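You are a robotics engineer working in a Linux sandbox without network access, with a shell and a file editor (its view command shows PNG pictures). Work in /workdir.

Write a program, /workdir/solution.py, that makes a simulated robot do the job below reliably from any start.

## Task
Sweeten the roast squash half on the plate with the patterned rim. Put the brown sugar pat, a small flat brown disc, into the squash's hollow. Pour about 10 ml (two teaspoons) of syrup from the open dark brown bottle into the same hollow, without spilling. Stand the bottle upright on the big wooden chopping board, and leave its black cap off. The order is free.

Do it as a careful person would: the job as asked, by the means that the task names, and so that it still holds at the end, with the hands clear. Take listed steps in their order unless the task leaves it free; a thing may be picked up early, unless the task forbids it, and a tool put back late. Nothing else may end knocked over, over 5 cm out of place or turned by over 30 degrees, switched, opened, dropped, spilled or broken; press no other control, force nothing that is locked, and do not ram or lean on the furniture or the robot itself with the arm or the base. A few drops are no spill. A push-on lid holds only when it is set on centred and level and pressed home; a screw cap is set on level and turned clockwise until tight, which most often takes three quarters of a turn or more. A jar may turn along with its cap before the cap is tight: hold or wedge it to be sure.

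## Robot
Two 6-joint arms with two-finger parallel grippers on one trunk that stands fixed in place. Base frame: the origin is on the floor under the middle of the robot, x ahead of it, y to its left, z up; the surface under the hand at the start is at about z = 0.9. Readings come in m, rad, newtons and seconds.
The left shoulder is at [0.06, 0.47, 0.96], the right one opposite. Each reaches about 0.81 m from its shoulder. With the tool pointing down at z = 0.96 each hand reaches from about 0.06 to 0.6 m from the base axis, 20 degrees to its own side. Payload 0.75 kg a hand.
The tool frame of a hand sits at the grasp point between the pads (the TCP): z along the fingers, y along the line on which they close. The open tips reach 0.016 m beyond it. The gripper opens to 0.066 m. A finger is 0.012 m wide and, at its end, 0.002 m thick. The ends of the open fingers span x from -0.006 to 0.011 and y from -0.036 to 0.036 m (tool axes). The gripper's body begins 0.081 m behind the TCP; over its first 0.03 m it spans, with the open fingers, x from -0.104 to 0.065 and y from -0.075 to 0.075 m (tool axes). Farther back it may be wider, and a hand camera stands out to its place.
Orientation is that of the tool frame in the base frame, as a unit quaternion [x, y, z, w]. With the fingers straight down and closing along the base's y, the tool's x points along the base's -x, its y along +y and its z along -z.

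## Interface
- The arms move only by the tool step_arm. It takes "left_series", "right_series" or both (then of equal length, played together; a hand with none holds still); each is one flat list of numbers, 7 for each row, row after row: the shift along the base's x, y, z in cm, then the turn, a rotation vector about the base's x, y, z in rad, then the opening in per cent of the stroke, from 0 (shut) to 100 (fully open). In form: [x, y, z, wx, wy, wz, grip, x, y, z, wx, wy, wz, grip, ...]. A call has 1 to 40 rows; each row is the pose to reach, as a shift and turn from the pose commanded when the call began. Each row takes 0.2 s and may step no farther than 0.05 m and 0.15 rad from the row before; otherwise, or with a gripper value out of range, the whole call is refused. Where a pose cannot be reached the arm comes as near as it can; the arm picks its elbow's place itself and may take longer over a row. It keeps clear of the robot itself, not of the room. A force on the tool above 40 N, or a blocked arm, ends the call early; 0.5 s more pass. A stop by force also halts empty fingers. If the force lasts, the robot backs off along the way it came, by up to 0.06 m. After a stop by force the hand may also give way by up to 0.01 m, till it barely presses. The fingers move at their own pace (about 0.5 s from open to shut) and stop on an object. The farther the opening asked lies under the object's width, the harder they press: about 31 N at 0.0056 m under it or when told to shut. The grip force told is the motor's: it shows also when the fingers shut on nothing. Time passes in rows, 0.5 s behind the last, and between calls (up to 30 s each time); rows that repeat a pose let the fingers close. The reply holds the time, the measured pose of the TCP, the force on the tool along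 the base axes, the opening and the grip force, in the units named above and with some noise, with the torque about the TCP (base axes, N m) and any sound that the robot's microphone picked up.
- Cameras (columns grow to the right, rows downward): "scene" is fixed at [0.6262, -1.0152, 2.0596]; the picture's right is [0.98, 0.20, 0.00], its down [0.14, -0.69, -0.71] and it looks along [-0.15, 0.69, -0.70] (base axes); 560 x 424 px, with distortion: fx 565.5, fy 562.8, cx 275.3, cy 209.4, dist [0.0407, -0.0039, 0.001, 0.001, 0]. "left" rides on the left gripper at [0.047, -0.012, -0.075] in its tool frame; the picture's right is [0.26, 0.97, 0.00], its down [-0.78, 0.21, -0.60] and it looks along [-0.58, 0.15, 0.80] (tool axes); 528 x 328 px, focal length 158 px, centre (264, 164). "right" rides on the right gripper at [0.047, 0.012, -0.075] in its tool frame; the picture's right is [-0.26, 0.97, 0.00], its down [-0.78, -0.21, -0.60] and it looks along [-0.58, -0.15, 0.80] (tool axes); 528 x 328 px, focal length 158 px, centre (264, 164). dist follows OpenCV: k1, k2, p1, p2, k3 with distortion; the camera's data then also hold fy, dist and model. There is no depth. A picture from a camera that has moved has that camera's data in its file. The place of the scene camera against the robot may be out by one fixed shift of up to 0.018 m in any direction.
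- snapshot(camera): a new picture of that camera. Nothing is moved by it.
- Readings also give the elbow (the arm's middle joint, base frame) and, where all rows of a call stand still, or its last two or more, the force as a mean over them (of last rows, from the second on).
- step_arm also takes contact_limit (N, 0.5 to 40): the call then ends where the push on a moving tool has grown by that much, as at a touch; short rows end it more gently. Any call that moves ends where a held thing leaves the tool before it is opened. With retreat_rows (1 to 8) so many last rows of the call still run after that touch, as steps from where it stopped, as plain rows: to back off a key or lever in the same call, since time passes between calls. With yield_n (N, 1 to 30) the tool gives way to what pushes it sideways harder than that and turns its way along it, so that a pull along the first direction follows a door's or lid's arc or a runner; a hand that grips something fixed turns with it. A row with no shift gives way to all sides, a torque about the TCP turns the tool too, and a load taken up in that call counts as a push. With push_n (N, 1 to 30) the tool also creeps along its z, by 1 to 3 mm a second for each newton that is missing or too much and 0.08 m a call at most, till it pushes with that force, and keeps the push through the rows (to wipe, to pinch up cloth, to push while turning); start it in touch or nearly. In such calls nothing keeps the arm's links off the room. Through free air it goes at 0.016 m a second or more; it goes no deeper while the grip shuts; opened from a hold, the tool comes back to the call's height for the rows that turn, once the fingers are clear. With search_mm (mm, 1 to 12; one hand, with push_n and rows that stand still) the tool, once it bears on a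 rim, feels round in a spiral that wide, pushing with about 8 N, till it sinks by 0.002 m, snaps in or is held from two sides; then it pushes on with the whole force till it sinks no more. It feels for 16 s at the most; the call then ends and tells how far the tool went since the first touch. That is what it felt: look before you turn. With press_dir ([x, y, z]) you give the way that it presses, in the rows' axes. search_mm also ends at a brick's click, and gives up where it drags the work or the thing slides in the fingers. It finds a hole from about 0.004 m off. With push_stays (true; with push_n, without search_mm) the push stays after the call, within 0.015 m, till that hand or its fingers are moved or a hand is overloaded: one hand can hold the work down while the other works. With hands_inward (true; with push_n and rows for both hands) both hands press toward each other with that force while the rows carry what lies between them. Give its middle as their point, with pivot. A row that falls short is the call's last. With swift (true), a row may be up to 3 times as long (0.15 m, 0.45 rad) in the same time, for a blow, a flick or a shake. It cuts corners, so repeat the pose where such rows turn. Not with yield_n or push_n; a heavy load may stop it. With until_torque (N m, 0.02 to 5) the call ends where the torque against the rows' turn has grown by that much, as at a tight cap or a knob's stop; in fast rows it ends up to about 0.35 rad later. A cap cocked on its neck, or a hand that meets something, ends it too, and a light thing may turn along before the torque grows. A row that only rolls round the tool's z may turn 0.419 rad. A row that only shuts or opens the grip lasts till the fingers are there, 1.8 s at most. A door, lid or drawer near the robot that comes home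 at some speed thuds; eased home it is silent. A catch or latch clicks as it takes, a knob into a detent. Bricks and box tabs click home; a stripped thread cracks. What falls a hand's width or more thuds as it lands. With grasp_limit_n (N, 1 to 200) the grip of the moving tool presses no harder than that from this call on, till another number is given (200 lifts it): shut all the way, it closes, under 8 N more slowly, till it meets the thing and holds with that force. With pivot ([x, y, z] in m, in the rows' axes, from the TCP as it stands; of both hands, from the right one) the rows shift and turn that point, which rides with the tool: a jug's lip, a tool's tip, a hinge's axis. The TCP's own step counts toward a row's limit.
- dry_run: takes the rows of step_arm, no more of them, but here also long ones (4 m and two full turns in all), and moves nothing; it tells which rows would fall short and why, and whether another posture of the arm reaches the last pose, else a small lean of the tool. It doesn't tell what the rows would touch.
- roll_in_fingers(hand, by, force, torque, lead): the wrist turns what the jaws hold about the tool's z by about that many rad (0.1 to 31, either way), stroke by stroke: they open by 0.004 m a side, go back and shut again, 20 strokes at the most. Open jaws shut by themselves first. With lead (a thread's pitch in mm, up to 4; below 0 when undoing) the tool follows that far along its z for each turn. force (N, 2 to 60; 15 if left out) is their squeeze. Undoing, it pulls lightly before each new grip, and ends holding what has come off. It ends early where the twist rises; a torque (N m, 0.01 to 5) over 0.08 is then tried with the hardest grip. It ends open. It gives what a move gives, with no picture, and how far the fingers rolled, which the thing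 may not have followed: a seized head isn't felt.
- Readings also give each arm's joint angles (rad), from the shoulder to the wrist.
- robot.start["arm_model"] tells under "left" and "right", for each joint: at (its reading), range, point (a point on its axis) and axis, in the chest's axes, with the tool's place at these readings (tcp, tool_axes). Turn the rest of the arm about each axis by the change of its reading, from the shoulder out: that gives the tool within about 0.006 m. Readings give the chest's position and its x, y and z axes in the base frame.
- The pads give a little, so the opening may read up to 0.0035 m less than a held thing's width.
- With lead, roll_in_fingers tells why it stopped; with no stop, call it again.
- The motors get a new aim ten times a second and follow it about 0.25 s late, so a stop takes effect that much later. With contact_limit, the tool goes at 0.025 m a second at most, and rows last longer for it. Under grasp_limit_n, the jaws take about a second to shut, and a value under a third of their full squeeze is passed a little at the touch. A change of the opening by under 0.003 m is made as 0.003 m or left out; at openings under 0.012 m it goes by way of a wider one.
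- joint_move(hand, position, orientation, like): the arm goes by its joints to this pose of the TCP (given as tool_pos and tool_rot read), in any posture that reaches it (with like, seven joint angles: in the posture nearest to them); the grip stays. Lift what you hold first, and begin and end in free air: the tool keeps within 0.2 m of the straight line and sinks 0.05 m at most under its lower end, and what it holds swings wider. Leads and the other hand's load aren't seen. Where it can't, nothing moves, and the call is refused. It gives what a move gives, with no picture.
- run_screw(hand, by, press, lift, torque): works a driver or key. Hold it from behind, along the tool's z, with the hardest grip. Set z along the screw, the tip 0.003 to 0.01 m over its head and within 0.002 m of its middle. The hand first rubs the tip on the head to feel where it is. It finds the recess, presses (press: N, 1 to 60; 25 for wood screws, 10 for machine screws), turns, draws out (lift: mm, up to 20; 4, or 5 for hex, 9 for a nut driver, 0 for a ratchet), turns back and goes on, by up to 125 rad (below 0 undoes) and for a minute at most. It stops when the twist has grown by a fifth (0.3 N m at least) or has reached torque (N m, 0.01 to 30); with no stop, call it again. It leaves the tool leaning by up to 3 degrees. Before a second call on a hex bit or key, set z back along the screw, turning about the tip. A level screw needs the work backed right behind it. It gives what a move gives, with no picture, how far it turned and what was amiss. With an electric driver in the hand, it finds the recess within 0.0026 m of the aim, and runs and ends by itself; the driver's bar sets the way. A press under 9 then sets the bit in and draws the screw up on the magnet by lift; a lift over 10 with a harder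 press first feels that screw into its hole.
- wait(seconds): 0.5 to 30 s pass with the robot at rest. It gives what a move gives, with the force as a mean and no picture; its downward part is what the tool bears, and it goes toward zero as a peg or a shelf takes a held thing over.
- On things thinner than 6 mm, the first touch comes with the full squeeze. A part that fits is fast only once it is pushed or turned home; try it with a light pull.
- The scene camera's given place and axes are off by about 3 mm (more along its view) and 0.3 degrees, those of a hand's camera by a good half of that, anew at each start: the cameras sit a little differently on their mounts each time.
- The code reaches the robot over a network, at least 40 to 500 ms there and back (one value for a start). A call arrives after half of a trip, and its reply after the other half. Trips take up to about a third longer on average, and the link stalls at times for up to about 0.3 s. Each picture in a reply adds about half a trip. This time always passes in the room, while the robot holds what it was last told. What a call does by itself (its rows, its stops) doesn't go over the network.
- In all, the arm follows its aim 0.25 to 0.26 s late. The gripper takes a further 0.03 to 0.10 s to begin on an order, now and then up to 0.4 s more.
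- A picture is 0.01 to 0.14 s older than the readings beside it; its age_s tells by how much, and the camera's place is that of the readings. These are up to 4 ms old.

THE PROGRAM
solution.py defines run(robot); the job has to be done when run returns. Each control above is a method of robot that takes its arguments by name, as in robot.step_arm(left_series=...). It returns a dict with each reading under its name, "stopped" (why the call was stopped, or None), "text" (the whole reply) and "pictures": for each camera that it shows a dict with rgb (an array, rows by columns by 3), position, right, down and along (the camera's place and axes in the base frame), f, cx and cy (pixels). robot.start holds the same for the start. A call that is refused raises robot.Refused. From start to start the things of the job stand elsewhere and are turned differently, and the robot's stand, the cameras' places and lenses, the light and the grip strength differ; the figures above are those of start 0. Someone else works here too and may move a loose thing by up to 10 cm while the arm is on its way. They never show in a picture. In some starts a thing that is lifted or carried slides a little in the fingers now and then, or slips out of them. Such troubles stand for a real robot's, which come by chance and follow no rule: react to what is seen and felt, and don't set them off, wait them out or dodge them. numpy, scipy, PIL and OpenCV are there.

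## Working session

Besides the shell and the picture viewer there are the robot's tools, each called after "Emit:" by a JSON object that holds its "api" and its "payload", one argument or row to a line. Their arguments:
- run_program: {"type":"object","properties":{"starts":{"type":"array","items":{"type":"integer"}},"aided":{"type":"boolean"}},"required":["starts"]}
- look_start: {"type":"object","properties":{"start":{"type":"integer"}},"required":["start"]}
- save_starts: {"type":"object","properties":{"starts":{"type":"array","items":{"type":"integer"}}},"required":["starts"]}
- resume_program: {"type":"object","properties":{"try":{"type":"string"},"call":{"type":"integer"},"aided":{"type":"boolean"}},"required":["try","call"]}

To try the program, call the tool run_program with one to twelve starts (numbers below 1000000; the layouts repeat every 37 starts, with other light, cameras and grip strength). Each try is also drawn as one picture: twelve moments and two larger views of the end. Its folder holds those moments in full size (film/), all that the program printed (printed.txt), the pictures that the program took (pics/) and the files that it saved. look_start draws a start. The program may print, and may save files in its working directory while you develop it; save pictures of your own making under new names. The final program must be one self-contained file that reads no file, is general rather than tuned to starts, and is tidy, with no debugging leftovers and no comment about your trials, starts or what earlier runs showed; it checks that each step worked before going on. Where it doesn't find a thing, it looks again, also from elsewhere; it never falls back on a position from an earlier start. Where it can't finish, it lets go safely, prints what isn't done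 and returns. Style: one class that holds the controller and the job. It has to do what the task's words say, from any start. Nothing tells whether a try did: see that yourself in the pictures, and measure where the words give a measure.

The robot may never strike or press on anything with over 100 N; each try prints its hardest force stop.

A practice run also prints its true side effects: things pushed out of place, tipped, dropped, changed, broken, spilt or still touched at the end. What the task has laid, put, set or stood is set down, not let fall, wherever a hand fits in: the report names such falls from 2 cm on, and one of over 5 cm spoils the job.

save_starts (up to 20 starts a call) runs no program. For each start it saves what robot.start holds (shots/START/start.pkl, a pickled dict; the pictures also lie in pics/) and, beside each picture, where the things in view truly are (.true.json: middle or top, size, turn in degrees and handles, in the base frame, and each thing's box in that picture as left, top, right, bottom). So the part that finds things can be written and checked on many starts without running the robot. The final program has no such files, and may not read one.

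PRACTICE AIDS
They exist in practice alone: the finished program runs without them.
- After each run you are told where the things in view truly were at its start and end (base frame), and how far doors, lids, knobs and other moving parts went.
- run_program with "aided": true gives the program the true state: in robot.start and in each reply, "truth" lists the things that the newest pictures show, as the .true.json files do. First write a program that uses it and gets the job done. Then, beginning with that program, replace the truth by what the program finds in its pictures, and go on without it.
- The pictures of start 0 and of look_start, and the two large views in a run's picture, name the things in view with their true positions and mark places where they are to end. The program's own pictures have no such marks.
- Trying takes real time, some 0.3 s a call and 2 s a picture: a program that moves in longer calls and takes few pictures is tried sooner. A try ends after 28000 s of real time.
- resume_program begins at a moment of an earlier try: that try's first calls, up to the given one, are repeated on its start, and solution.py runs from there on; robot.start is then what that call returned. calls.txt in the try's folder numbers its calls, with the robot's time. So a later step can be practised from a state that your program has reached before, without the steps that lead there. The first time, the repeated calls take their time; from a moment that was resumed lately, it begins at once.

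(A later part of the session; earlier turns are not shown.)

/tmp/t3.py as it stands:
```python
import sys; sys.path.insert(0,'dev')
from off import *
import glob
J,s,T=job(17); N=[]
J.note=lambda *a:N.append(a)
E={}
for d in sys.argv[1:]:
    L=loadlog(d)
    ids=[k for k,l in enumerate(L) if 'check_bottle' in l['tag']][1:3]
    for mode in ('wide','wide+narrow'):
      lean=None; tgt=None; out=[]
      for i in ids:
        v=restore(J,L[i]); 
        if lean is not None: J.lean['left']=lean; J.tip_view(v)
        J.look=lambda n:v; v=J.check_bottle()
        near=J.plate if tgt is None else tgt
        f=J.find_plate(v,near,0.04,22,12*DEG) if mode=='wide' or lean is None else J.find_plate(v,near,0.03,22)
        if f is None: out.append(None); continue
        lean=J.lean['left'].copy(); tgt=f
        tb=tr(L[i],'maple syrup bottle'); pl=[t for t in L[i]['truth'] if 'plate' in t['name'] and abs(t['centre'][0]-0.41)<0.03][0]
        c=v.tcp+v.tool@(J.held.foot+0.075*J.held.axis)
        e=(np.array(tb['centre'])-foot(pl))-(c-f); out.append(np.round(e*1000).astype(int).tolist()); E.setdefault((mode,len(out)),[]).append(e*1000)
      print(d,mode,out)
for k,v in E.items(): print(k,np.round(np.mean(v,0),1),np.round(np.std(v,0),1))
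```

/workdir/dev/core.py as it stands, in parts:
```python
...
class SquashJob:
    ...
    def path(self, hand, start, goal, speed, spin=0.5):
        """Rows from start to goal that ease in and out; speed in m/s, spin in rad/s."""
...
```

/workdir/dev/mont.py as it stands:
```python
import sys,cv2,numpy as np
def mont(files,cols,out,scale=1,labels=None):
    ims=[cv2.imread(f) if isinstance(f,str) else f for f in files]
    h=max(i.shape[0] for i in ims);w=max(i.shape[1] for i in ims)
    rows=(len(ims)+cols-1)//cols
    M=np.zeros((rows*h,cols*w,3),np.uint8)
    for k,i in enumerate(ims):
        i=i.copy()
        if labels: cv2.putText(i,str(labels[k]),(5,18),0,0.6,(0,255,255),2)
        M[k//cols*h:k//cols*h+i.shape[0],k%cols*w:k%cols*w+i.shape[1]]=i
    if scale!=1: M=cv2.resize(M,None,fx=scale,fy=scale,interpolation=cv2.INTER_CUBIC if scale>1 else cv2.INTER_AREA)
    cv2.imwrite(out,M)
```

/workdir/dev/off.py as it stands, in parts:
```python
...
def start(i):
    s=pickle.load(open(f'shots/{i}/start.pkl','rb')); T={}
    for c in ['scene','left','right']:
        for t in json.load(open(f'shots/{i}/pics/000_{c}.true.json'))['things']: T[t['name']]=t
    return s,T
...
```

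```bash
cd /workdir; sed -n 420,800p dev/core.py
```

```text
    # ------------------------------------------------------------------ finding things

    def calibrate_lens(self, view):
        """Measure how a hand's camera sits on its mount, from the edges of the open fingers."""
        points, normals = [], []
        for side in (-1, 1):
            for (start, end), count in zip((FINGER_EDGES + [0, STROKE / 2, 0]) * [1, side, 1], (12, 6, 12)):
                normal = np.cross(start - LENS_PLACE[view.name], end - start)
                normal *= np.sign(normal @ (start - [0.003, side * (STROKE / 2 + 0.004), 0]))
                points += list(np.linspace(start, end, count))
                normals += [normal] * count
        points, normals = np.array(points), np.array(normals) @ view.tool.T

        def edges(shift):
            return view.tcp + (points - shift) @ view.tool.T, normals

        shift, share, _ = self.align(self.unmasked(view), view.rgb.max(2), edges, [0.002] * 3, (8, 5, 3, 2))
        if share > 0.6:
            self.lens_shift[view.name] = self.lens_shift[view.name] + shift
        return share > 0.6

    def level_view(self, view, found):
        """A thing known to stand upright tells how the hand truly leans: correct the view and the thing's place."""
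        error = np.cross(found.axis, UP)
        self.lean[view.name] = view.lean + error @ self.bearing(view.name, view.tcp)
        self.tip_view(view)
        found.foot = view.tcp + self.turn(error) @ (found.foot - view.tcp)
        found.axis = UP

    def find_plate(self, view, near, span, least=50, slant=0.0):
        """The middle of the plate's foot, or None; at least so many points of its pattern's borders must be seen.

        The camera may lean by slant more than is known."""
        shade = view.rgb.min(2)
        scale = view.focal[0] / np.linalg.norm(near - view.eye)
        soft, guesses = self.blur(shade, 0.004 * scale), []
        for turn in self.turn(self.grid(np.zeros(3), (slant, slant, 0), 4 * DEG)):
            feet = view.eye + (self.grid(near, (span, span, 0), 0.008) - view.eye) @ turn.T
            score, _ = self.contrast(view, soft, self.plate_outline(view.eye, feet, turn @ UP, 72), 0.009 * scale)
            score = np.minimum(score, 0.25).sum(1)
            guesses.append((score.max(), feet[np.argmax(score)], turn @ UP))
        guesses.sort(key=lambda guess: -guess[0])
        fixed = view.name == "scene"
        doubt = (0.012, 0.005, (5, 3, 2, 2)) if fixed else (0.015, 0.01 + least / 1000, (14, 10, 7, 4, 3, 2))
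        fits = [self.fit_round(view, shade, self.plate_outline, foot, axis, *doubt) for _, foot, axis in guesses[:5]]
        found = max(fits, key=lambda fit: fit.hits)
        self.note("plate", view.name, found.foot, found.share, found.hits)
        if found.share < 0.6 or found.hits < least:
            return None
        if not fixed:
            self.level_view(view, found)
        return found.foot

    def find_pat(self, view, near, span):
        """The middle of the pat's underside, or None: a brown spot of its size, alone on a pale ground."""
        points, rgb, seen = self.overhead(view, near + PAT_HEIGHT / 2 * UP, span + 0.03, 0.001)
        if seen.sum() < 500:
            return None
        tone = np.log(self.blur(rgb, 1) + 8)
        relative = tone - self.ground(tone[seen])
        brown = seen & (relative[..., 1] < -0.35) & (relative @ [3, -2, -1] > 0.45)
        count, labels, stats, middles = cv2.connectedComponentsWithStats(
            cv2.morphologyEx(brown.astype(np.uint8), cv2.MORPH_OPEN, np.ones((5, 5))))
        best, least = None, 1.1
        for label in range(1, count):
            column, row = np.round(middles[label]).astype(int)
            if not 80 < stats[label, cv2.CC_STAT_AREA] < 900 or min(row, column, len(seen) - 1 - max(row, column)) < 26:
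                continue
            window = np.s_[row - 26:row + 27, column - 26:column + 27]
            distance = np.linalg.norm(points[window] - points[row, column], axis=-1)
            ring = seen[window] & (distance > 0.018) & (distance < 0.026)
            if ring.sum() < 300 or not seen[window][distance < 0.008].all():
                continue
            local = tone[window] - self.ground(tone[window][ring])
            red, green, blue = local[distance < 0.005].mean(0)
            spot = points[window][(labels[window] == label) & (local[..., 1] < 0.42 * green)]
            if len(spot) < 80:
                continue
            width, length = 4 * np.sqrt(np.linalg.eigvalsh(np.cov(spot[:, :2].T)))
            pale, clutter = (local[ring][:, 1] > -0.35).mean(), brown[window][ring].mean()
            misfit = np.linalg.norm([(width - 0.017) / 0.007, (length - 0.02) / 0.012,
                                     (green + 1) / 0.6, (red - green - 0.26) / 0.16, (green - blue - 0.2) / 0.18,
                                     (1 - pale) / 0.8, clutter / 0.15])
            self.note("spot", points[row, column], width, length, green, red - green, green - blue, pale, clutter, misfit)
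            if misfit < least:
                best, least = spot.mean(0) - PAT_HEIGHT / 2 * UP, misfit
        return best

    def find_held_pat(self, view):
        """Where the pat's middle is in the right tool frame, as seen against a pale ground."""
        def edge(numbers):
            middle = view.tcp + view.tool @ (PAD + [numbers[0], 0, 0])
            return self.circle_outline(view.eye, middle, UP, PAT_RADIUS + numbers[1], 48, 1)

        (along, size), share, hits = self.align(view, view.rgb[..., 2], edge, [0.004, 0.001], (10, 6, 4, 2))
        self.note("heldpat", along, size, share, hits)
        return PAD + [along * (share > 0.5), 0, 0]

    @staticmethod
    def flesh_shade(view):
        """How yellow the picture is: the squash's flesh is bright in this, glaze and syrup are dark."""
        return 3 * np.maximum(view.rgb[..., 1] - view.rgb[..., 2], 0)

    def find_hollow(self, view, near, span):
        """The middle of the hollow's floor, or None: a dark disc with yellow flesh round it."""
        shade, rise = self.flesh_shade(view), (GLAZE_LEVEL - HOLLOW_FLOOR) * UP
        scale = view.focal[0] / np.linalg.norm(near - view.eye)
        places = self.grid(near + rise, (span, span, 0), 0.004)
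        outlines = self.circle_outline(view.eye, places, UP, 1.15 * GLAZE_RADIUS, 24, 1)
        score, seen = self.contrast(view, self.blur(shade, 0.002 * scale), outlines, 0.006 * scale)
        guess = places[np.argmax(np.minimum(score, 0.3).sum(1) / np.maximum(seen.sum(1), 14))]

        def edge(numbers):
            return self.circle_outline(view.eye, guess + [*numbers[:2], 0], UP, 1.05 * GLAZE_RADIUS + numbers[2], 48, 1)

        reaches = np.maximum(np.array([0.006, 0.004, 0.003]) * scale, 2)
        numbers, share, hits = self.align(view, shade, edge, [0.005, 0.005, 0.002], reaches)
        place = guess + [*numbers[:2], 0]
        pixels = self.project(view, self.circle_outline(view.eye, place + 0.01 * UP, UP, 0.031, 48, 1)[0])[None]
        red, green, blue = self.sample(view.rgb, pixels)[self.sample(view.clear, pixels, False) > 0].T
        yellow = np.sum((blue < 0.5 * red) & (green - blue > 0.12 * red))
        self.note("hollow", place, share, hits, numbers[2], yellow, len(red))
        return place - rise if share > 0.5 and hits > 10 and yellow > 0.5 * len(red) else None

    def locate_hollow(self, view):
        """Bring the places of the plate and the hollow up to date from a view of the right hand."""
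        plate = self.find_plate(view, self.plate, 0.12)
        if plate is not None:
            self.hollow, self.plate = self.hollow + plate - self.plate, plate
        hollow = self.find_hollow(view, self.hollow, 0.02)
        if hollow is None:
            hollow = self.find_hollow(view, np.r_[self.plate[:2], self.hollow[2]], 0.07)
        if hollow is not None:
            self.hollow = hollow
        return hollow is not None

    def pool_volume(self, view):
        """The millilitres of syrup in the hollow, from how wide the pool has spread up the flaring wall."""
        def edge(numbers):
            surface = self.hollow + numbers + (GLAZE_LEVEL - HOLLOW_FLOOR + 0.002) * UP
            return self.circle_outline(view.eye, surface, UP, radius(numbers), 96, 1)

        def radius(numbers):
            return GLAZE_RADIUS + HOLLOW_FLARE * (numbers[2] + 0.002)

        found, share, _ = self.align(view, self.flesh_shade(view), edge, [0.001, 0.001, 0.004], (8, 5, 3, 2, 2))
        if share < 0.3:
            raise Unfinished("the pool of syrup was lost from sight")
        return 1e6 * np.pi * (radius(found) ** 3 - GLAZE_RADIUS ** 3) / (3 * HOLLOW_FLARE)

    @staticmethod
    def bottle_shade(view, distance):
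        """The picture's green, with the label's print and stripes wiped out."""
        size = 2 * int(0.0025 * view.focal[0] / distance) + 1
        brush = cv2.getStructuringElement(cv2.MORPH_ELLIPSE, (size, size))
        return cv2.morphologyEx(view.rgb[..., 1], cv2.MORPH_CLOSE, brush)

    def bottle_score(self, view, shade, feet, axis, gap):
        """How well the picture shows a bottle at each of these places: label borders and flanks must all be there."""
        score, _ = self.contrast(view, self.blur(shade, gap / 2), self.bottle_outline(view.eye, feet, axis, 8), gap)
        score = np.minimum(score, 0.4)
        parts = [score[:, :8], score[:, 8:16], score[:, 20:30], score[:, 30:]]
        means = np.array([part.mean(1) for part in parts])
        return means.mean(0) + means[:2].min(0)

    def find_bottle(self, view, near, span):
        """The middle of the standing bottle's foot, or None."""
        feet = self.grid(near, (span, span, 0), 0.005)
        scale = view.focal[0] / np.linalg.norm(near + 0.06 * UP - view.eye)
        score = self.bottle_score(view, view.rgb[..., 1], feet, UP, 0.007 * scale)
        fixed = view.name == "scene"
        fits = []
        for _ in range(5):
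            peak = feet[np.argmax(score)]
            score[np.linalg.norm(feet - peak, axis=1) < 0.025] = -np.inf
            scale = view.focal[0] / np.linalg.norm(peak + 0.06 * UP - view.eye)
            close = self.grid(peak, (0.018, 0.018, 0 if fixed else 0.012), 0.003)
            shade = self.bottle_shade(view, view.focal[0] / scale)
            peak = close[np.argmax(self.bottle_score(view, shade, close, UP, 0.004 * scale))]
            reaches = np.maximum(np.array([0.004, 0.003, 0.002, 0.001]) * scale, 2)
            fits.append(self.fit_round(view, shade, self.bottle_outline, peak, UP,
                                       (0.008, 0.008, 0.0005 if fixed else 0.008), 0.005 if fixed else 0.05, reaches))
            if fits[-1].hits > 55 and fits[-1].share > 0.7:
                break
        found = max(fits, key=lambda fit: fit.hits - 100 * np.linalg.norm(fit.axis - UP))
        proof = 1 if span > 0.03 else 0.75  # less is needed where the place is known already
        if found.share < 0.55 * proof or found.hits < 38 * proof:
            return None
        if not fixed:
            self.level_view(view, found)
        return found.foot

    def seat_guesses(self, view):
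        """Ways in which the bottle may sit between the pads, slid down or inward or swivelled.

        Slid far down, it shows less of its label; such seats are compared among themselves."""
        soft, lens = self.blur(view.rgb[..., 1], 1.5), view.tcp + view.tool @ (LENS_PLACE["left"] * [1, 0, 1])
        gaps, rises = np.meshgrid(np.geomspace(0.014, 0.07, 28), np.arange(-0.6, 1.2, 0.025))  # of the label's top
        for angle in np.arange(12, 53, 4) * DEG:
            axis = view.tool @ [-np.cos(angle), 0, -np.sin(angle)]
            ahead = view.tool @ [-np.sin(angle), 0, np.cos(angle)]
            feet = lens + np.outer(gaps + LABEL_RADIUS, ahead) + np.outer(gaps * rises - LABEL[1], axis)
            score, _ = self.contrast(view, soft, self.label_outline(view.eye, feet, axis, 6), 3)
            score = np.clip(score, -0.03, 0.15).sum(1)
            slid = (view.tcp - feet) @ axis > LABEL[1]
            for kind in (slid, ~slid):
                yield feet[np.argmax(np.where(kind, score, -np.inf))], axis

    def find_held_bottle(self, view):
        """Measure how the bottle sits in the left hand. Returns whether its label was seen there."""
        def fit(foot, axis):
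            return self.fit_round(view, view.rgb[..., 1], self.label_outline, foot, axis, 0.003, 0.05, (7, 5, 3, 2, 2))

        view = self.unmasked(view)
        found = fit(view.tcp + view.tool @ self.held.foot, view.tool @ self.held.axis)
        if found.share < 0.7:
            fits = [found] + [fit(*guess) for guess in self.seat_guesses(view)]
            found = max(fits, key=lambda one: one.hits * one.share ** 2)
        self.note("held", found.share, found.hits, view.tool.T @ (found.foot - view.tcp), view.tool.T @ found.axis)
        if found.share < 0.55 or found.hits < 45:
            return False
        self.held = SimpleNamespace(foot=view.tool.T @ (found.foot - view.tcp), axis=view.tool.T @ found.axis)
        return True

    def map_board(self, view):
        """A level map at the board's height: its points, how far bare wood and open air reach round each."""
        middle = SHOULDER["left"] * [1, 1, 0] + [0.6, 0, COUNTER + BOARD_TOP]
        points, rgb, seen = self.overhead(view, middle, 0.48, MAP_STEP)
        tone = np.log(self.blur(view.rgb, 0.7) + 8) - self.ground(np.log(rgb[seen] + 8))
        red, green, blue = np.moveaxis(tone, -1, 0)
        wood = (view.clear > 0) & (red - green > 0.16) & (red - green < 0.8) & (green - blue > 0.08) & (green > -1.5)
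        on_map = self.sample(wood * -green, self.project(view, points), False)
        if np.count_nonzero(on_map) > 1000:
            wood &= -green < np.median(on_map[on_map != 0]) + 0.4
        layers = [cv2.medianBlur(self.sample(wood.astype(np.uint8), self.project(view, points + height * UP), False), 3)
                  for height in np.arange(0, 0.11, 0.02)]
        bare = MAP_STEP * cv2.distanceTransform(np.pad(layers[0], 1), cv2.DIST_L2, 5)[1:-1, 1:-1]
        top = np.zeros_like(layers[0])
        if bare.max() > 0.03:
            cv2.fillPoly(top, [cv2.convexHull(cv2.findNonZero((bare > 0.025).astype(np.uint8)))], 1)
        hidden = cv2.morphologyEx(1 - np.max(layers, 0), cv2.MORPH_OPEN, np.ones((3, 3)))
        tall = hidden & cv2.dilate(top, np.ones((9, 9))) & seen
        room = MAP_STEP * cv2.distanceTransform(1 - tall, cv2.DIST_L2, 5)
        return SimpleNamespace(points=points, bare=bare, open=room)

    def board_spot(self, board, bare):
        """The best place for the bottle, or None: on bare wood, in reach, with room for the hand behind it.

        Tall things get a wide berth, since thin parts may stick out from them unseen."""
        points = board.points
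        reach = np.linalg.norm((points - SHOULDER["left"])[..., :2], axis=-1)
        out = (points - SHOULDER["left"])[..., :2] / reach[..., None]
        cells = (points - points[0, 0])[..., :2] / MAP_STEP
        room = np.min([self.sample(board.open, cells - back * out / MAP_STEP) for back in np.arange(0, 0.25, 0.03)], 0)
        fit = (bare > 0.04) & (room > 0.1) & (reach < 0.73)
        score = (np.minimum(bare, 0.11) + np.interp(room, (0.1, 0.13, 0.145), (0, 0.025, 0.11))
                 - np.interp(reach, (0.5, 0.62, 0.65, 0.685, 0.73), (0.04, 0, 0.002, 0.018, 0.1)))
        best = np.unravel_index(np.argmax(score + fit), score.shape)
        self.note("boardspot", points[best], bare[best], room[best], reach[best])
        return points[best] if fit[best] else None

    def seek(self, hand, name, find):
        """Look for a thing with the scene camera, then with the hand's camera from one place after another."""
        side = np.sign(SHOULDER[hand][1])
        near = np.array([0.42, 0.15 * side, COUNTER])
        place = find(self.look("scene"), near, 0.35)
        for reach, bearing in LOOKOUTS:
            if place is not None:
                break
            point = SHOULDER[hand] + [reach * np.cos(bearing), -side * reach * np.sin(bearing), 0.22]
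            self.move(hand, self.posed(point, 60 * DEG, PARK[hand][4]), tries=0)
            place = find(self.look(hand), near, 0.35)
        if place is None:
            raise Unfinished(f"the {name} was not found")
        return place

    def find_squash(self):
        """Find the plate and the hollow on it, unless their places are known."""
        if self.plate is None:
            self.plate = self.seek("right", "plate", self.find_plate)
            self.hollow = self.plate + HOLLOW_FLOOR * UP
            self.move("right", self.watch_pose(0.15, 0.25), tries=0)
            self.follow_squash(self.look("right"))

    def follow_squash(self, view):
        """Bring the squash's place up to date; the plate alone will do, as a held pat may hide the hollow."""
        if not self.locate_hollow(view) and self.find_plate(view, self.plate, 0.02) is None:
            self.plate = None
            raise Unfinished("the squash was lost from sight")

    def watch_hollow(self):
        """Put the right hand's camera close over the hollow, a little to the side, and return what it sees."""
        self.find_squash()
        for _ in range(4):
            goal = self.watch_pose(0.105, 0.15)
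            if np.linalg.norm((goal - self.pose("right"))[:3]) > 0.012:
                self.move("right", goal, 0.1, tries=1)
            view, before = self.look("right"), self.hollow
            if self.locate_hollow(view) and np.linalg.norm(self.hollow - before) < 0.012:
                return view
        self.plate = None
        raise Unfinished("the squash's hollow was not found")

    def watch_pose(self, back, height):
        """The right hand's pose that has its camera this far behind and above the hollow."""
        lens = self.hollow - back * self.outward("right", self.hollow) + height * UP
        pose = self.posed(lens, 35 * DEG, PARK["right"][4])
        pose[:3] -= self.axes("right", pose) @ LENS_PLACE["right"]
        return pose

    # ------------------------------------------------------------------ the sugar pat

    def holds(self, hand):
        low, high = (0.04, 0.06) if hand == "left" else (0.006, 0.025)
        return self.grip[hand] == 0 and low < self.state[hand + "_gripper_width"] < high

    def tip_pose(self, point, tip=TIP, pitch=76 * DEG):
        """The right hand's pose, from above and with level fingertips, that puts its tip (tool frame) at the point."""
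        pose = self.posed(point, self.steepest("right", point + 0.02 * UP, pitch), PARK["right"][4])
        for _ in range(3):
            pose[5] += self.true_axes("right", pose)[2, 1]
        pose[:3] -= self.true_axes("right", pose) @ tip
        return pose

    def take_pat(self, pat):
        """Come down on the pat step by step, looking anew before each, and pinch it lightly.

        Where the squash overhangs it, the hand comes at a slant."""
        distances = (0.1, 0.05, 0.02)
        stage = 0
        for _ in range(12):
            overhung = np.linalg.norm((pat - self.hollow)[:2]) < 0.085
            pitch = (56 if overhung else 76) * DEG
            above = self.tip_pose(pat, TIP + distances[stage] * UP, pitch)
            self.move("right", above, within=0.002 if stage == 2 else 0.008)
            seen = self.find_pat(self.look("right"), pat, 0.13)
            if seen is not None:
                seen[2] = COUNTER + np.interp(np.linalg.norm((seen - self.plate)[:2]), *PLATE_PROFILE.T)
            elif overhung and stage:
                seen = pat
            else:
                raise Unfinished("the sugar pat was lost from sight")
            moved, pat = np.linalg.norm(seen - pat), seen
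            self.note("pat", stage, pat, moved)
            stage = 0 if moved > 0.03 else stage + (moved < 0.005 or stage < 2)
            if stage == len(distances):
                break
            self.grip["right"] = 100 * (0.042 if stage == 2 else STROKE) / STROKE
        else:
            raise Unfinished("the hand did not come to rest over the sugar pat")
        goal = self.tip_pose(pat + (0.005 if overhung else 0.0015) * self.outward("right", pat), TIP, pitch)
        if not self.touch_down("right", goal):
            raise Unfinished("the fingertips did not get down beside the sugar pat")
        self.straddle_pat(pat)
        self.origin["right"] = goal
        self.set_grip("right", 0, grasp_limit_n=4)
        self.note("shut", self.state["right_gripper_width"], self.state["right_grasp_force"])
        if not self.holds("right"):
            raise Unfinished("the fingers missed the sugar pat")
        self.shift("right", 0.04 * overhung, 0.04)

    def straddle_pat(self, pat):
        """Lift the fingertips just clear of the ground that they touch, and bring the pat's widest part between them.

        Pinched higher up or off its middle, it would squirt out of the grip."""
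        height = self.pose("right")[2] + 0.0008
        self.nudge("right", self.posed(0.0003 * (self.state["right_force"][2] + 7) * UP))
        for slack in np.linspace(0.0015, 0.0035, 10):
            view = self.look("right")
            seen = self.find_pat(view, np.r_[pat[:2], (view.tcp + view.tool @ TIP)[2] - 0.002], 0.02)
            miss = np.zeros(3) if seen is None else (seen - view.tcp - view.tool @ PAD) * [1, 1, 0]
            along, across, _ = miss @ view.tool
            rise = height - self.pose("right")[2]
            self.note("straddle", along, across, rise, self.state["right_force"])
            aside = abs(along) > slack or abs(across) > 2 * slack
            uneven = rise < -slack / 2 or (rise > 0.0005 and self.state["right_force"][2] > 0)
            if not aside and not uneven:
                break
            self.nudge("right", self.posed(0.8 * miss * aside + (rise + 0.0005 * np.sign(rise)) * uneven * UP))

    def lay_pat(self):
```

```bash
cd /workdir; sed -n 800,1141p dev/core.py
```

```text
    def lay_pat(self):
        """Carry the pat low to the squash's near side, centre it over the hollow by the camera and set it down."""
        out = self.outward("right", self.hollow)
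        near = np.linalg.norm((self.pose("right")[:3] - self.hollow)[:2]) < 0.085
        self.move("right", self.tip_pose(self.hollow - 0.09 * out + (0.044 if near else 0.03) * UP), 0.1, tries=0)
        pat = self.find_held_pat(self.look("right"))
        self.move("right", self.tip_pose(self.hollow - 0.075 * out + 0.044 * UP), 0.1, within=0.006, tries=2)
        for _ in range(5):
            if not self.holds("right"):
                raise Unfinished("the sugar pat slipped out of the fingers")
            self.move("right", self.tip_pose(self.hollow + 0.048 * UP, pat), 0.06, within=0.003)
            view, before = self.look("right"), self.hollow
            rim, _ = self.circle_outline(view.eye, view.tcp + view.tool @ pat, UP, 1.1 * PAT_RADIUS, 12, 1)
            self.hide(view, rim, 2)
            self.follow_squash(view)
            self.note("lay", self.hollow, self.hollow - before)
            if np.linalg.norm(self.hollow - before) < 0.008:
                break
        self.move("right", self.tip_pose(self.hollow + 0.012 * UP, pat), 0.03, within=0.0015, tries=3)
        self.look("right")
        self.set_grip("right", self.state["right_gripper_width"] + 0.008)
        self.shift("right", 0, 0.06, 0.04)
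        self.set_grip("right", STROKE)

    def shows_pat(self, view):
        """Whether the pat's matt top stands out of the dark glaze in the hollow."""
        points, rgb, seen = self.overhead(view, self.hollow + 0.008 * UP, 0.02, 0.001)
        distance = np.linalg.norm((points - self.hollow)[..., :2], axis=-1)
        green = rgb[..., 1] + 5
        spot = cv2.erode(self.blur(green, 1), np.ones((6, 6)))[seen & (distance < 0.014)]
        self.note("patspot", spot.max() / np.percentile(green[distance < 0.02], 25))
        return spot.size > 0 and spot.max() > 1.3 * np.percentile(green[distance < 0.02], 25)

    def add_pat(self):
        if not self.holds("right"):
            if "right" in self.origin and self.shows_pat(self.watch_hollow()):
                return
            self.park("right")
            pat = self.seek("right", "sugar pat", self.find_pat)
            self.find_squash()
            self.take_pat(pat)
        self.find_squash()
        self.lay_pat()
        if not self.shows_pat(self.watch_hollow()):
            raise Unfinished("the sugar pat does not show in the hollow")

    # ------------------------------------------------------------------ the bottle

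    def upright_pose(self, point, axis):
        """The left hand's pose at this point for which an axis (tool frame) truly stands upright."""
        pose = self.posed(point, np.arctan2(-axis[2], -axis[0]))
        for _ in range(5):
            error = np.cross(self.true_axes("left", pose) @ axis, UP)
            out = self.outward("left", pose)
            pose[3] += error @ np.cross(UP, out)
            pose[4] += error @ out / np.cos(pose[3])
        return pose

    def standing_pose(self, foot):
        """The left hand's pose that holds the bottle upright with its foot at this point."""
        pose = self.upright_pose(foot, self.held.axis)
        return self.upright_pose(foot - self.true_axes("left", pose) @ self.held.foot, self.held.axis)

    def facing_pose(self, foot, back, rise):
        """The left hand's pose this far behind and above its grasp of the standing bottle; the higher, the steeper."""
        point = foot - back * self.outward("left", foot) + (GRASP_HEIGHT + rise) * UP
        pitch = GRASP_PITCH + 3.5 * rise
        return self.upright_pose(point, np.array([-np.cos(pitch), 0, -np.sin(pitch)]))

    def take_bottle(self):
        """Close in on the bottle step by step, looking anew before each, and shut the fingers on its label."""
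        foot = self.seek("left", "bottle", self.find_bottle)
        stages = ((0.14, 0.11), (0.08, 0.015), (0.04, 0), (0.014, 0), (-0.004, 0))  # behind and above the grasp
        stage = 0
        for _ in range(16):
            back, rise = stages[stage]
            back = min(back, np.linalg.norm((foot - SHOULDER["left"])[:2]) - 0.2)
            speed = 0.12 if stage < 2 else 0.04
            self.move("left", self.facing_pose(foot, back, rise), speed, within=0.002 if stage else 0.01)
            view = self.look("left")
            foot = self.find_bottle(view, foot, 0.12 if stage < 3 else 0.02)
            if foot is None:
                raise Unfinished("the bottle was lost from sight")
            miss = view.tcp + back * self.outward("left", foot) - foot - (GRASP_HEIGHT + rise) * UP
            aside = abs(miss @ view.tool[:, 1])
            self.note("bottle", stage, foot, miss, aside, self.lean["left"] / DEG)
            if np.linalg.norm(miss) > 0.035 and stage:
                stage = 0
            elif aside < (0.03, 0.012, 0.004, 0.004, 0.004)[stage]:
                stage += 1
            if stage == len(stages):
                break
        else:
            raise Unfinished("the hand did not come to rest at the bottle")
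        self.held = SimpleNamespace(foot=view.tool.T @ (foot - view.tcp) * [1, 0, 1], axis=view.tool.T @ UP)
        self.origin["left"] = foot
        self.set_grip("left", 0)
        if not self.holds("left"):
            raise Unfinished("the fingers missed the bottle")
        self.shift("left", 0, 0.05)
        self.check_bottle()

    def check_bottle(self):
        """See that the bottle is still in the hand, and how.

        Returns the view with the bottle left out, or None if its label does not show."""
        view = self.look("left")
        if not self.holds("left"):
            raise Unfinished("the bottle slipped out of the fingers")
        if not self.find_held_bottle(view):
            return None
        foot, axis = view.tcp + view.tool @ self.held.foot, view.tool @ self.held.axis
        self.hide(view, np.concatenate([self.circle_outline(view.eye, foot + height * axis, axis, radius, 16, 1)[0]
                                        for height, radius in BOTTLE_PROFILE]), 6)
        return view

    def set_bottle_down(self, place, height):
        """Bring the bottle upright to this height over the place, lower it till it stands, let go and back off."""
        self.move("left", self.standing_pose(place + height * UP), 0.1, within=0.02, tries=2)
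        self.check_bottle()
        if not self.touch_down("left", self.standing_pose(place)):
            raise Unfinished("the bottle did not come to stand")
        self.nudge("left", self.posed(0.008 * UP))
        self.set_grip("left", STROKE)
        self.nudge("left", self.posed(0.015 * UP), 2)  # takes up the joints' friction, so the hand rises as it leaves
        self.shift("left", 0.08, 0.036, 0.04)

    def stand_bottle(self, place):
        """Carry the bottle there upright, near the shoulder first and then straight outward, and leave it standing."""
        for toward in (self.pose("left"), place):
            foot = SHOULDER["left"] * [1, 1, 0] + 0.38 * self.outward("left", toward) + CARRY_HEIGHT * UP
            self.move("left", self.standing_pose(foot), 0.12, within=0.012, tries=1)
        self.check_bottle()
        self.set_bottle_down(place, CARRY_HEIGHT - place[2])
        self.move("left", self.facing_pose(place, 0.12, 0.08), 0.1, tries=0)
        foot = self.find_bottle(self.look("left"), place, 0.05)
        self.note("stands", foot, place)
        self.park("left")
        if foot is None and self.find_bottle(self.look("scene"), place, 0.08) is None:
            print("Not done: the bottle is not seen to stand where it was put.")

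    def put_bottle_away(self):
        self.fetch_bottle()
        self.park("right")
        board = self.map_board(self.survey)
        spot = self.board_spot(board, np.minimum(board.bare, self.map_board(self.look("scene")).bare + 0.02))
        if spot is None:
            spot = self.board_spot(board, board.bare)
        if spot is None:
            raise Unfinished("no free place was found on the board")
        self.stand_bottle(spot)

    def survey_board(self):
        """View the board from near the left shoulder, where whatever is in the hand's way also hides the wood."""
        for aside in (0, -0.12, 0.12):
            self.move("left", PARK["left"] + self.posed([0, aside, 0]), tries=0)
            self.survey = self.look("left")
            board = self.map_board(self.survey)
            if self.board_spot(board, board.bare) is not None:
                break

    def fetch_bottle(self):
        """Unless the bottle is in the hand: survey the board while the camera's view is free, then take the bottle.

        If it slides down as it is lifted, it is taken anew; the fingers would soon lose it at its shoulder."""
        if self.holds("left"):
            return
        self.survey_board()
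        self.take_bottle()
        self.tip_view(self.survey)
        for _ in range(2):
            if -self.held.foot @ self.held.axis > GRASP_HEIGHT + 0.015:
                self.note("TROUBLE regrasp", -self.held.foot @ self.held.axis)
                self.set_bottle_down(self.origin["left"], 0.025)
                self.take_bottle()

    # ------------------------------------------------------------------ pouring

    @staticmethod
    def lip(foot, axis):
        """Where the stream leaves a tilted bottle: under the mouth, a little back along the neck."""
        down = axis * axis[2] - UP
        return foot + (BOTTLE_HEIGHT - 0.005) * axis + NECK * down / max(np.linalg.norm(down), 0.1)

    def pour_pose(self, target, tilt, pitch=POUR_PITCH):
        """The left hand's pose with the bottle's lip over the target.

        For pouring the hand is all but level, so the bottle keeps its tilt even if it swivels between the pads. It is
        turned aside, which shortens the reach and keeps the wrist bent."""
        pose = self.posed(target + POUR_HEIGHT * UP, pitch, tilt, POUR_SIDE)
        for _ in range(8):
            pose[3] = self.steepest("left", pose[:3], pitch)
            axes = self.true_axes("left", pose)
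            axis = axes @ self.held.axis
            pose[:2] = (target - self.lip(axes @ self.held.foot, axis))[:2]
            pose[4] += 1.2 * (tilt - np.arccos(axis[2]))
        return pose

    def aim(self):
        """The hollow's place in the left arm's own readings, from what its camera sees of the plate past the bottle."""
        target, sightings = self.hollow, 0
        self.raise_bottle()
        for back, tilt, pitch in ((0.07, 42, 16), (0.05, 54, 4), (0.09, 44, 20), (0.07, 58, 4)):
            point = target - back * self.outward("left", target) + 0.01 * UP
            self.move("left", self.pour_pose(point, tilt * DEG, pitch * DEG), 0.1, tries=1)
            view, slant = self.check_bottle(), 0 if sightings else 12 * DEG
            plate = None if view is None else self.find_plate(view, target + self.plate - self.hollow, 0.04, 22, slant)
            if plate is not None:
                target, sightings = plate + self.hollow - self.plate, sightings + 1
                self.note("aim", target - self.hollow, self.lean["left"] / DEG)
            if sightings == 2:
                break
        if not sightings:
            raise Unfinished("the bottle could not be aimed at the hollow")
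        return target

    def pour(self, target, dry):
        """Tip the bottle in short dips, each a little deeper, and measure the pool between them.

        Tilted slowly, syrup may dam up at the lip and then gush; a dip lets out a spoon's tip at a time. With nothing
        poured the pool would measure dry."""
        tilt = FIRST_TILT
        rest = self.pour_pose(target, tilt + DIP[0])
        self.move("left", rest, 0.05, 0.25, within=0.003)
        trim = self.command["left"] - rest
        while self.dose < LEAST_DOSE:
            if tilt > LAST_TILT:
                raise Unfinished("no more syrup comes out of the bottle")
            poses = [self.pour_pose(target, tilt + back) for back in DIP]
            if np.linalg.norm((poses[0] - rest)[:3]) > 0.015:
                self.move("left", poses[0], 0.05, 0.25, within=0.003)
            stopped = self.play("left", [pose + trim for pose in poses])
            if stopped:
                self.nudge("left", self.posed(np.zeros(3), roll=DIP[0]), 3)
            rest = poses[-1]
            trim[:3] = np.clip(trim[:3] + 0.5 * self.miss("left", rest)[:3], -0.04, 0.04)
            gain = self.pool_volume(self.look("right")) - dry - self.dose
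            self.dose += gain
            self.note("pour", tilt / DEG, self.dose)
            if stopped:
                raise Unfinished(stopped)
            wanted = min(DOSE - 0.5 - self.dose, 2)
            tilt += DEG * np.clip((wanted - 0.67 * max(gain, 0)) / 1.2, -2, 2)
            self.check_bottle()
        self.dose = self.pool_volume(self.look("right")) - dry
        self.note("poured", self.dose)

    def raise_bottle(self):
        """Hold the bottle upright, high and near the shoulder, where the wrist is bent and free to turn aside."""
        foot = SHOULDER["left"] + 0.45 * self.outward("left", self.pose("left")) + 0.1 * UP
        self.move("left", self.standing_pose(foot), 0.1, tries=0)

    def right_bottle(self):
        """Turn the bottle upright on the spot, so that a last drop would still fall into the hollow, and draw it in.

        The shoulder can hardly lift the stretched arm with this load; swinging the hand aside first eases it."""
        roll = self.command["left"][4]
        if roll > 30 * DEG:
            self.nudge("left", self.posed(np.zeros(3), roll=20 * DEG - roll), 12)
            self.swivel("left", 50 * DEG)
            self.shift("left", 0.1, 0.03, 0.04)
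        self.raise_bottle()

    def add_syrup(self):
        if self.dose > LEAST_DOSE - 0.5:
            return
        self.fetch_bottle()
        dry = self.pool_volume(self.watch_hollow()) - self.dose
        self.pour(self.aim(), dry)
        self.park("right")
        self.right_bottle()
        if abs(self.dose - DOSE) > 3:
            print(f"Not done: the hollow got about {self.dose:.0f} ml of syrup instead of {DOSE:.0f} ml.")

    # ------------------------------------------------------------------ the job

    def park(self, hand):
        """Take a hand back, up and out of the way."""
        if np.linalg.norm((self.pose(hand) - PARK[hand])[:3]) > 0.03:
            if self.pose(hand)[2] < 1.04:
                self.shift(hand, 0.04 if hand == "right" else 0.1, 0.04, 0.1)
            pose = self.pose(hand)
            self.shift(hand, max(np.linalg.norm(pose[:2] - SHOULDER[hand][:2]) - 0.33, 0), max(1.13 - pose[2], 0), 0.15)
            self.move(hand, PARK[hand], 0.2, 0.6, tries=0)

    def recover(self):
        """After a mishap: the bottle upright if it is held, empty hands open and out of the way."""
        for hand in ("right", "left"):
            if not self.holds(hand):
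                self.set_grip(hand, STROKE if hand == "left" else max(self.state["right_gripper_width"], 0.03))
                self.park(hand)
                self.set_grip(hand, STROKE)
            elif hand == "left":
                self.right_bottle()
            else:
                self.shift(hand, 0, max(COUNTER + 0.09 - self.pose(hand)[2], 0))

    def put_pat_back(self):
        if self.holds("right"):
            self.move("right", self.origin["right"] + self.posed(0.045 * UP), 0.1)
            self.move("right", self.origin["right"] + self.posed(0.004 * UP), 0.04)
            self.set_grip("right", 0.042)
            self.recover()

    def finish(self):
        if self.holds("left"):
            self.stand_bottle(self.origin["left"])
        for hand in SHOULDER:
            self.park(hand)

    def get_ready(self):
        for hand in SHOULDER:
            self.calibrate_lens(self.view(hand, self.robot.start["pictures"][hand]))
            self.swing(hand, PARK[hand])

    def attempt(self, step, failure, tries):
        """Do a step, anew after each mishap; say so if it stays undone."""
        troubles = (Unfinished, self.robot.Refused)
        for _ in range(tries):
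            try:
                return step()
            except troubles as trouble:
                reason = trouble
                self.note("TROUBLE", step.__name__, [str(trouble)])
                with suppress(*troubles):
                    self.recover()
        print(f"Not done: {failure} ({reason}).")

    def do(self):
        self.attempt(self.get_ready, "the hands did not reach their starting places", 2)
        self.attempt(self.add_pat, "the sugar pat is not in the hollow", 5)
        self.attempt(self.put_pat_back, "the sugar pat is still in the hand", 2)
        self.attempt(self.add_syrup, "the syrup is not poured", 4)
        self.attempt(self.put_bottle_away, "the bottle does not stand on the board", 3)
        self.attempt(self.finish, "the hands are not clear", 2)

    def note(self, *values):
        pass


def run(robot):
    SquashJob(robot).do()
```

```bash
cd /workdir; cat dev/off.py; cat dev/t3.py; cat dev/final.py; cat dev/ed.py; ls runs | tail -8; ls runs/$(ls runs | tail -1)
```

```text
import sys,pickle,json,os,time; sys.path.insert(0,'dev')
from types import SimpleNamespace
import numpy as np, cv2
from mont import mont
from vis import draw
import core
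from core import *
np.set_printoptions(suppress=True,linewidth=200)
def start(i):
    s=pickle.load(open(f'shots/{i}/start.pkl','rb')); T={}
    for c in ['scene','left','right']:
        for t in json.load(open(f'shots/{i}/pics/000_{c}.true.json'))['things']: T[t['name']]=t
    return s,T
def job(i):
    s,T=start(i); J=SquashJob(SimpleNamespace(start=s))
    for h in('left','right'): J.calibrate_lens(J.view(h,s['pictures'][h]))
    return J,s,T
def foot(t): return np.r_[t['centre'][:2],t['foot_top_z'][0]]
def logview(J,l):
    J.state=l['last']; return J.view(l['cam'],l['pic'])
def crop(im,uv,k,w=200):
    c=((uv.max(0)+uv.min(0))/2*k).astype(int); p=cv2.copyMakeBorder(im,w,w,w,w,0); c=np.clip(c,0,[im.shape[1],im.shape[0]]); return p[c[1]:c[1]+2*w,c[0]:c[0]+2*w]
def pr(*a): print('    ',*[x if isinstance(x,str) else np.round(x,4) for x in a])
def tr(l,name):
    for t in l['truth'] or []:
        if t['name']==name: return t
def loadlog(run): return pickle.load(open(f'runs/{run}/log.pkl','rb'))
def restore(J,l):
    for k,v in pickle.loads(l['mem']).items():
        if k!='tag': setattr(J,k,v)
    return logview(J,l)
from off import *
import glob
d='runs/064_start1035'
def pic(p):
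    x=json.load(open(p[:-4]+'.json')); x['rgb']=cv2.imread(p)[...,::-1].copy(); return x
P=sorted(glob.glob(d+'/pics/*.png'),key=lambda p:int(os.path.basename(p).split('_')[0]))
print(' '.join(os.path.basename(p)[:5] for p in P))
J=SquashJob.__new__(SquashJob); J.state={'left_gripper_width':0.066}
J.lens_shift={h:np.zeros(3) for h in SHOULDER}; J.lean={h:np.zeros(3) for h in SHOULDER}
J.calibrate_lens(J.view('left',pic(d+'/pics/000_left.png')))
i0=[i for i,p in enumerate(P) if 'left' in p][1]; Q=P[i0:i0+6]
fr=J.fit_round
def spy(*a):
    f=fr(*a); pr('   fit',f.foot,f.axis,f.share,f.hits); return f
J.fit_round=spy
for p in Q:
    x=pic(p); print(os.path.basename(p),x['position'],x['along'])
    if 'scene' in p: foot=J.find_bottle(J.view('scene',x),np.array([0.42,0.15,0.9]),0.35); print(' ->',foot)
mont([cv2.imread(p) for p in Q],3,'dev/m0.png',labels=[os.path.basename(p) for p in Q],scale=1.1)
"""Build the final solution.py from core.py: drop the notes and the extra picture."""
import re
s=open('dev/core.py').read()
s=s.replace('''
    def note(self, *values):
        pass
''','')
s=re.sub(r'^ *self\.note\(.*\)\n','',s,flags=re.M)
a='''tries=3)
        self.look("right")
'''
assert s.count(a)==1; s=s.replace(a,'tries=3)\n')
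a='(along, size), share, hits = self.align'; assert s.count(a)==1; s=s.replace(a,'(along, _), share, _ = self.align')
assert 'note' not in s and 'truth' not in s
compile(s,'solution.py','exec'); open('solution.py','w').write(s)
import ast
t=ast.parse(s)
for f in ast.walk(t):
    if isinstance(f,ast.FunctionDef):
        st={n.id for n in ast.walk(f) if isinstance(n,ast.Name) and isinstance(n.ctx,ast.Store)}|{a.arg for a in f.args.args}
        ld={n.id for n in ast.walk(f) if isinstance(n,ast.Name) and isinstance(n.ctx,ast.Load)}
        if st-ld-{'_'}: print('unused in',f.name,st-ld-{'_'})
        if len(re.findall(r'\b'+f.name+r'\b',s))<2 and f.name not in('__init__','run'): print('unused method',f.name)
for n in t.body:
    if isinstance(n,ast.Assign):
        for x in ast.walk(n.targets[0]):
            if isinstance(x,ast.Name) and len(re.findall(r'\b'+x.id+r'\b',s))<2: print('unused const',x.id)
print(len(s.splitlines()),'lines; longest',max(map(len,s.splitlines())))
import re
def sub_method(name,new,path='dev/core.py'):
    """Replace method `name` (with decorators) by `new`."""
    s=open(path).read()
    m=re.search(r'(    @\w+\n)?    def '+name+r'\(.*?(?=\n\n    (?:def |@|# ---)|\n\n\n|\Z)',s,re.S)
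    assert m,name
    new=new.strip('\n')
    s=s[:m.start()]+new+s[m.end():] if new else s[:m.start()]+s[m.end()+2:]
    open(path,'w').write(s)
def add_after(name,new,path='dev/core.py'):
    s=open(path).read()
    m=re.search(r'(    @\w+\n)?    def '+name+r'\(.*?(?=\n\n    (?:def |@|# ---)|\n\n\n|\Z)',s,re.S)
    assert m,name
    open(path,'w').write(s[:m.end()]+'\n\n'+new.strip('\n')+s[m.end():])
def rep(a,b,path='dev/core.py'):
    s=open(path).read(); assert s.count(a)==1,(s.count(a),a); open(path,'w').write(s.replace(a,b))
064_start1014
064_start1019
064_start1022
064_start1023
064_start1026
064_start1031
064_start1035
064_start999
calls.txt
film
film.png
pics
printed.txt
solution.py
```

```bash
cd /workdir; ls runs | wc -l; ls runs | sed 's/_start.*//' | uniq -c | tail -20; ls runs/064_start1035/pics | head -40; python3 - <<'E'
import sys; sys.path.insert(0,'dev')
from off import *
s,T=start(36)
for k,v in T.items(): print(k,v['centre'],v.get('foot_top_z'))
E
cat runs/064_start1035/printed.txt
```

```text
190
      1 045
      1 046
      1 047
      1 048
      1 049
      1 050
      1 051
      6 052
     10 053
      6 054
      8 055
      8 056
      8 057
     10 058
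      4 059
      8 060
      4 061
     10 062
      7 063
     12 064
000_left.json
000_left.png
000_right.json
000_right.png
000_scene.json
000_scene.png
004_scene.json
004_scene.png
005_scene.json
005_scene.png
008_right.json
008_right.png
010_right.json
010_right.png
013_right.json
013_right.png
015_right.json
015_right.png
025_right.json
025_right.png
031_right.json
031_right.png
034_right.json
034_right.png
048_right.json
048_right.png
050_left.json
050_left.png
051_scene.json
051_scene.png
054_left.json
054_left.png
068_left.json
068_left.png
069_scene.json
069_scene.png
072_left.json
072_left.png
082_left.json
082_left.png
brown sugar pat [0.281, -0.313, 0.905] [0.9, 0.909]
Not done: the syrup is not poured (the bottle was lost from sight).
Not done: the bottle does not stand on the board (the bottle was lost from sight).Traceback (most recent call last):
  File "<stdin>", line 4, in <module>
KeyError: 'centre'
```

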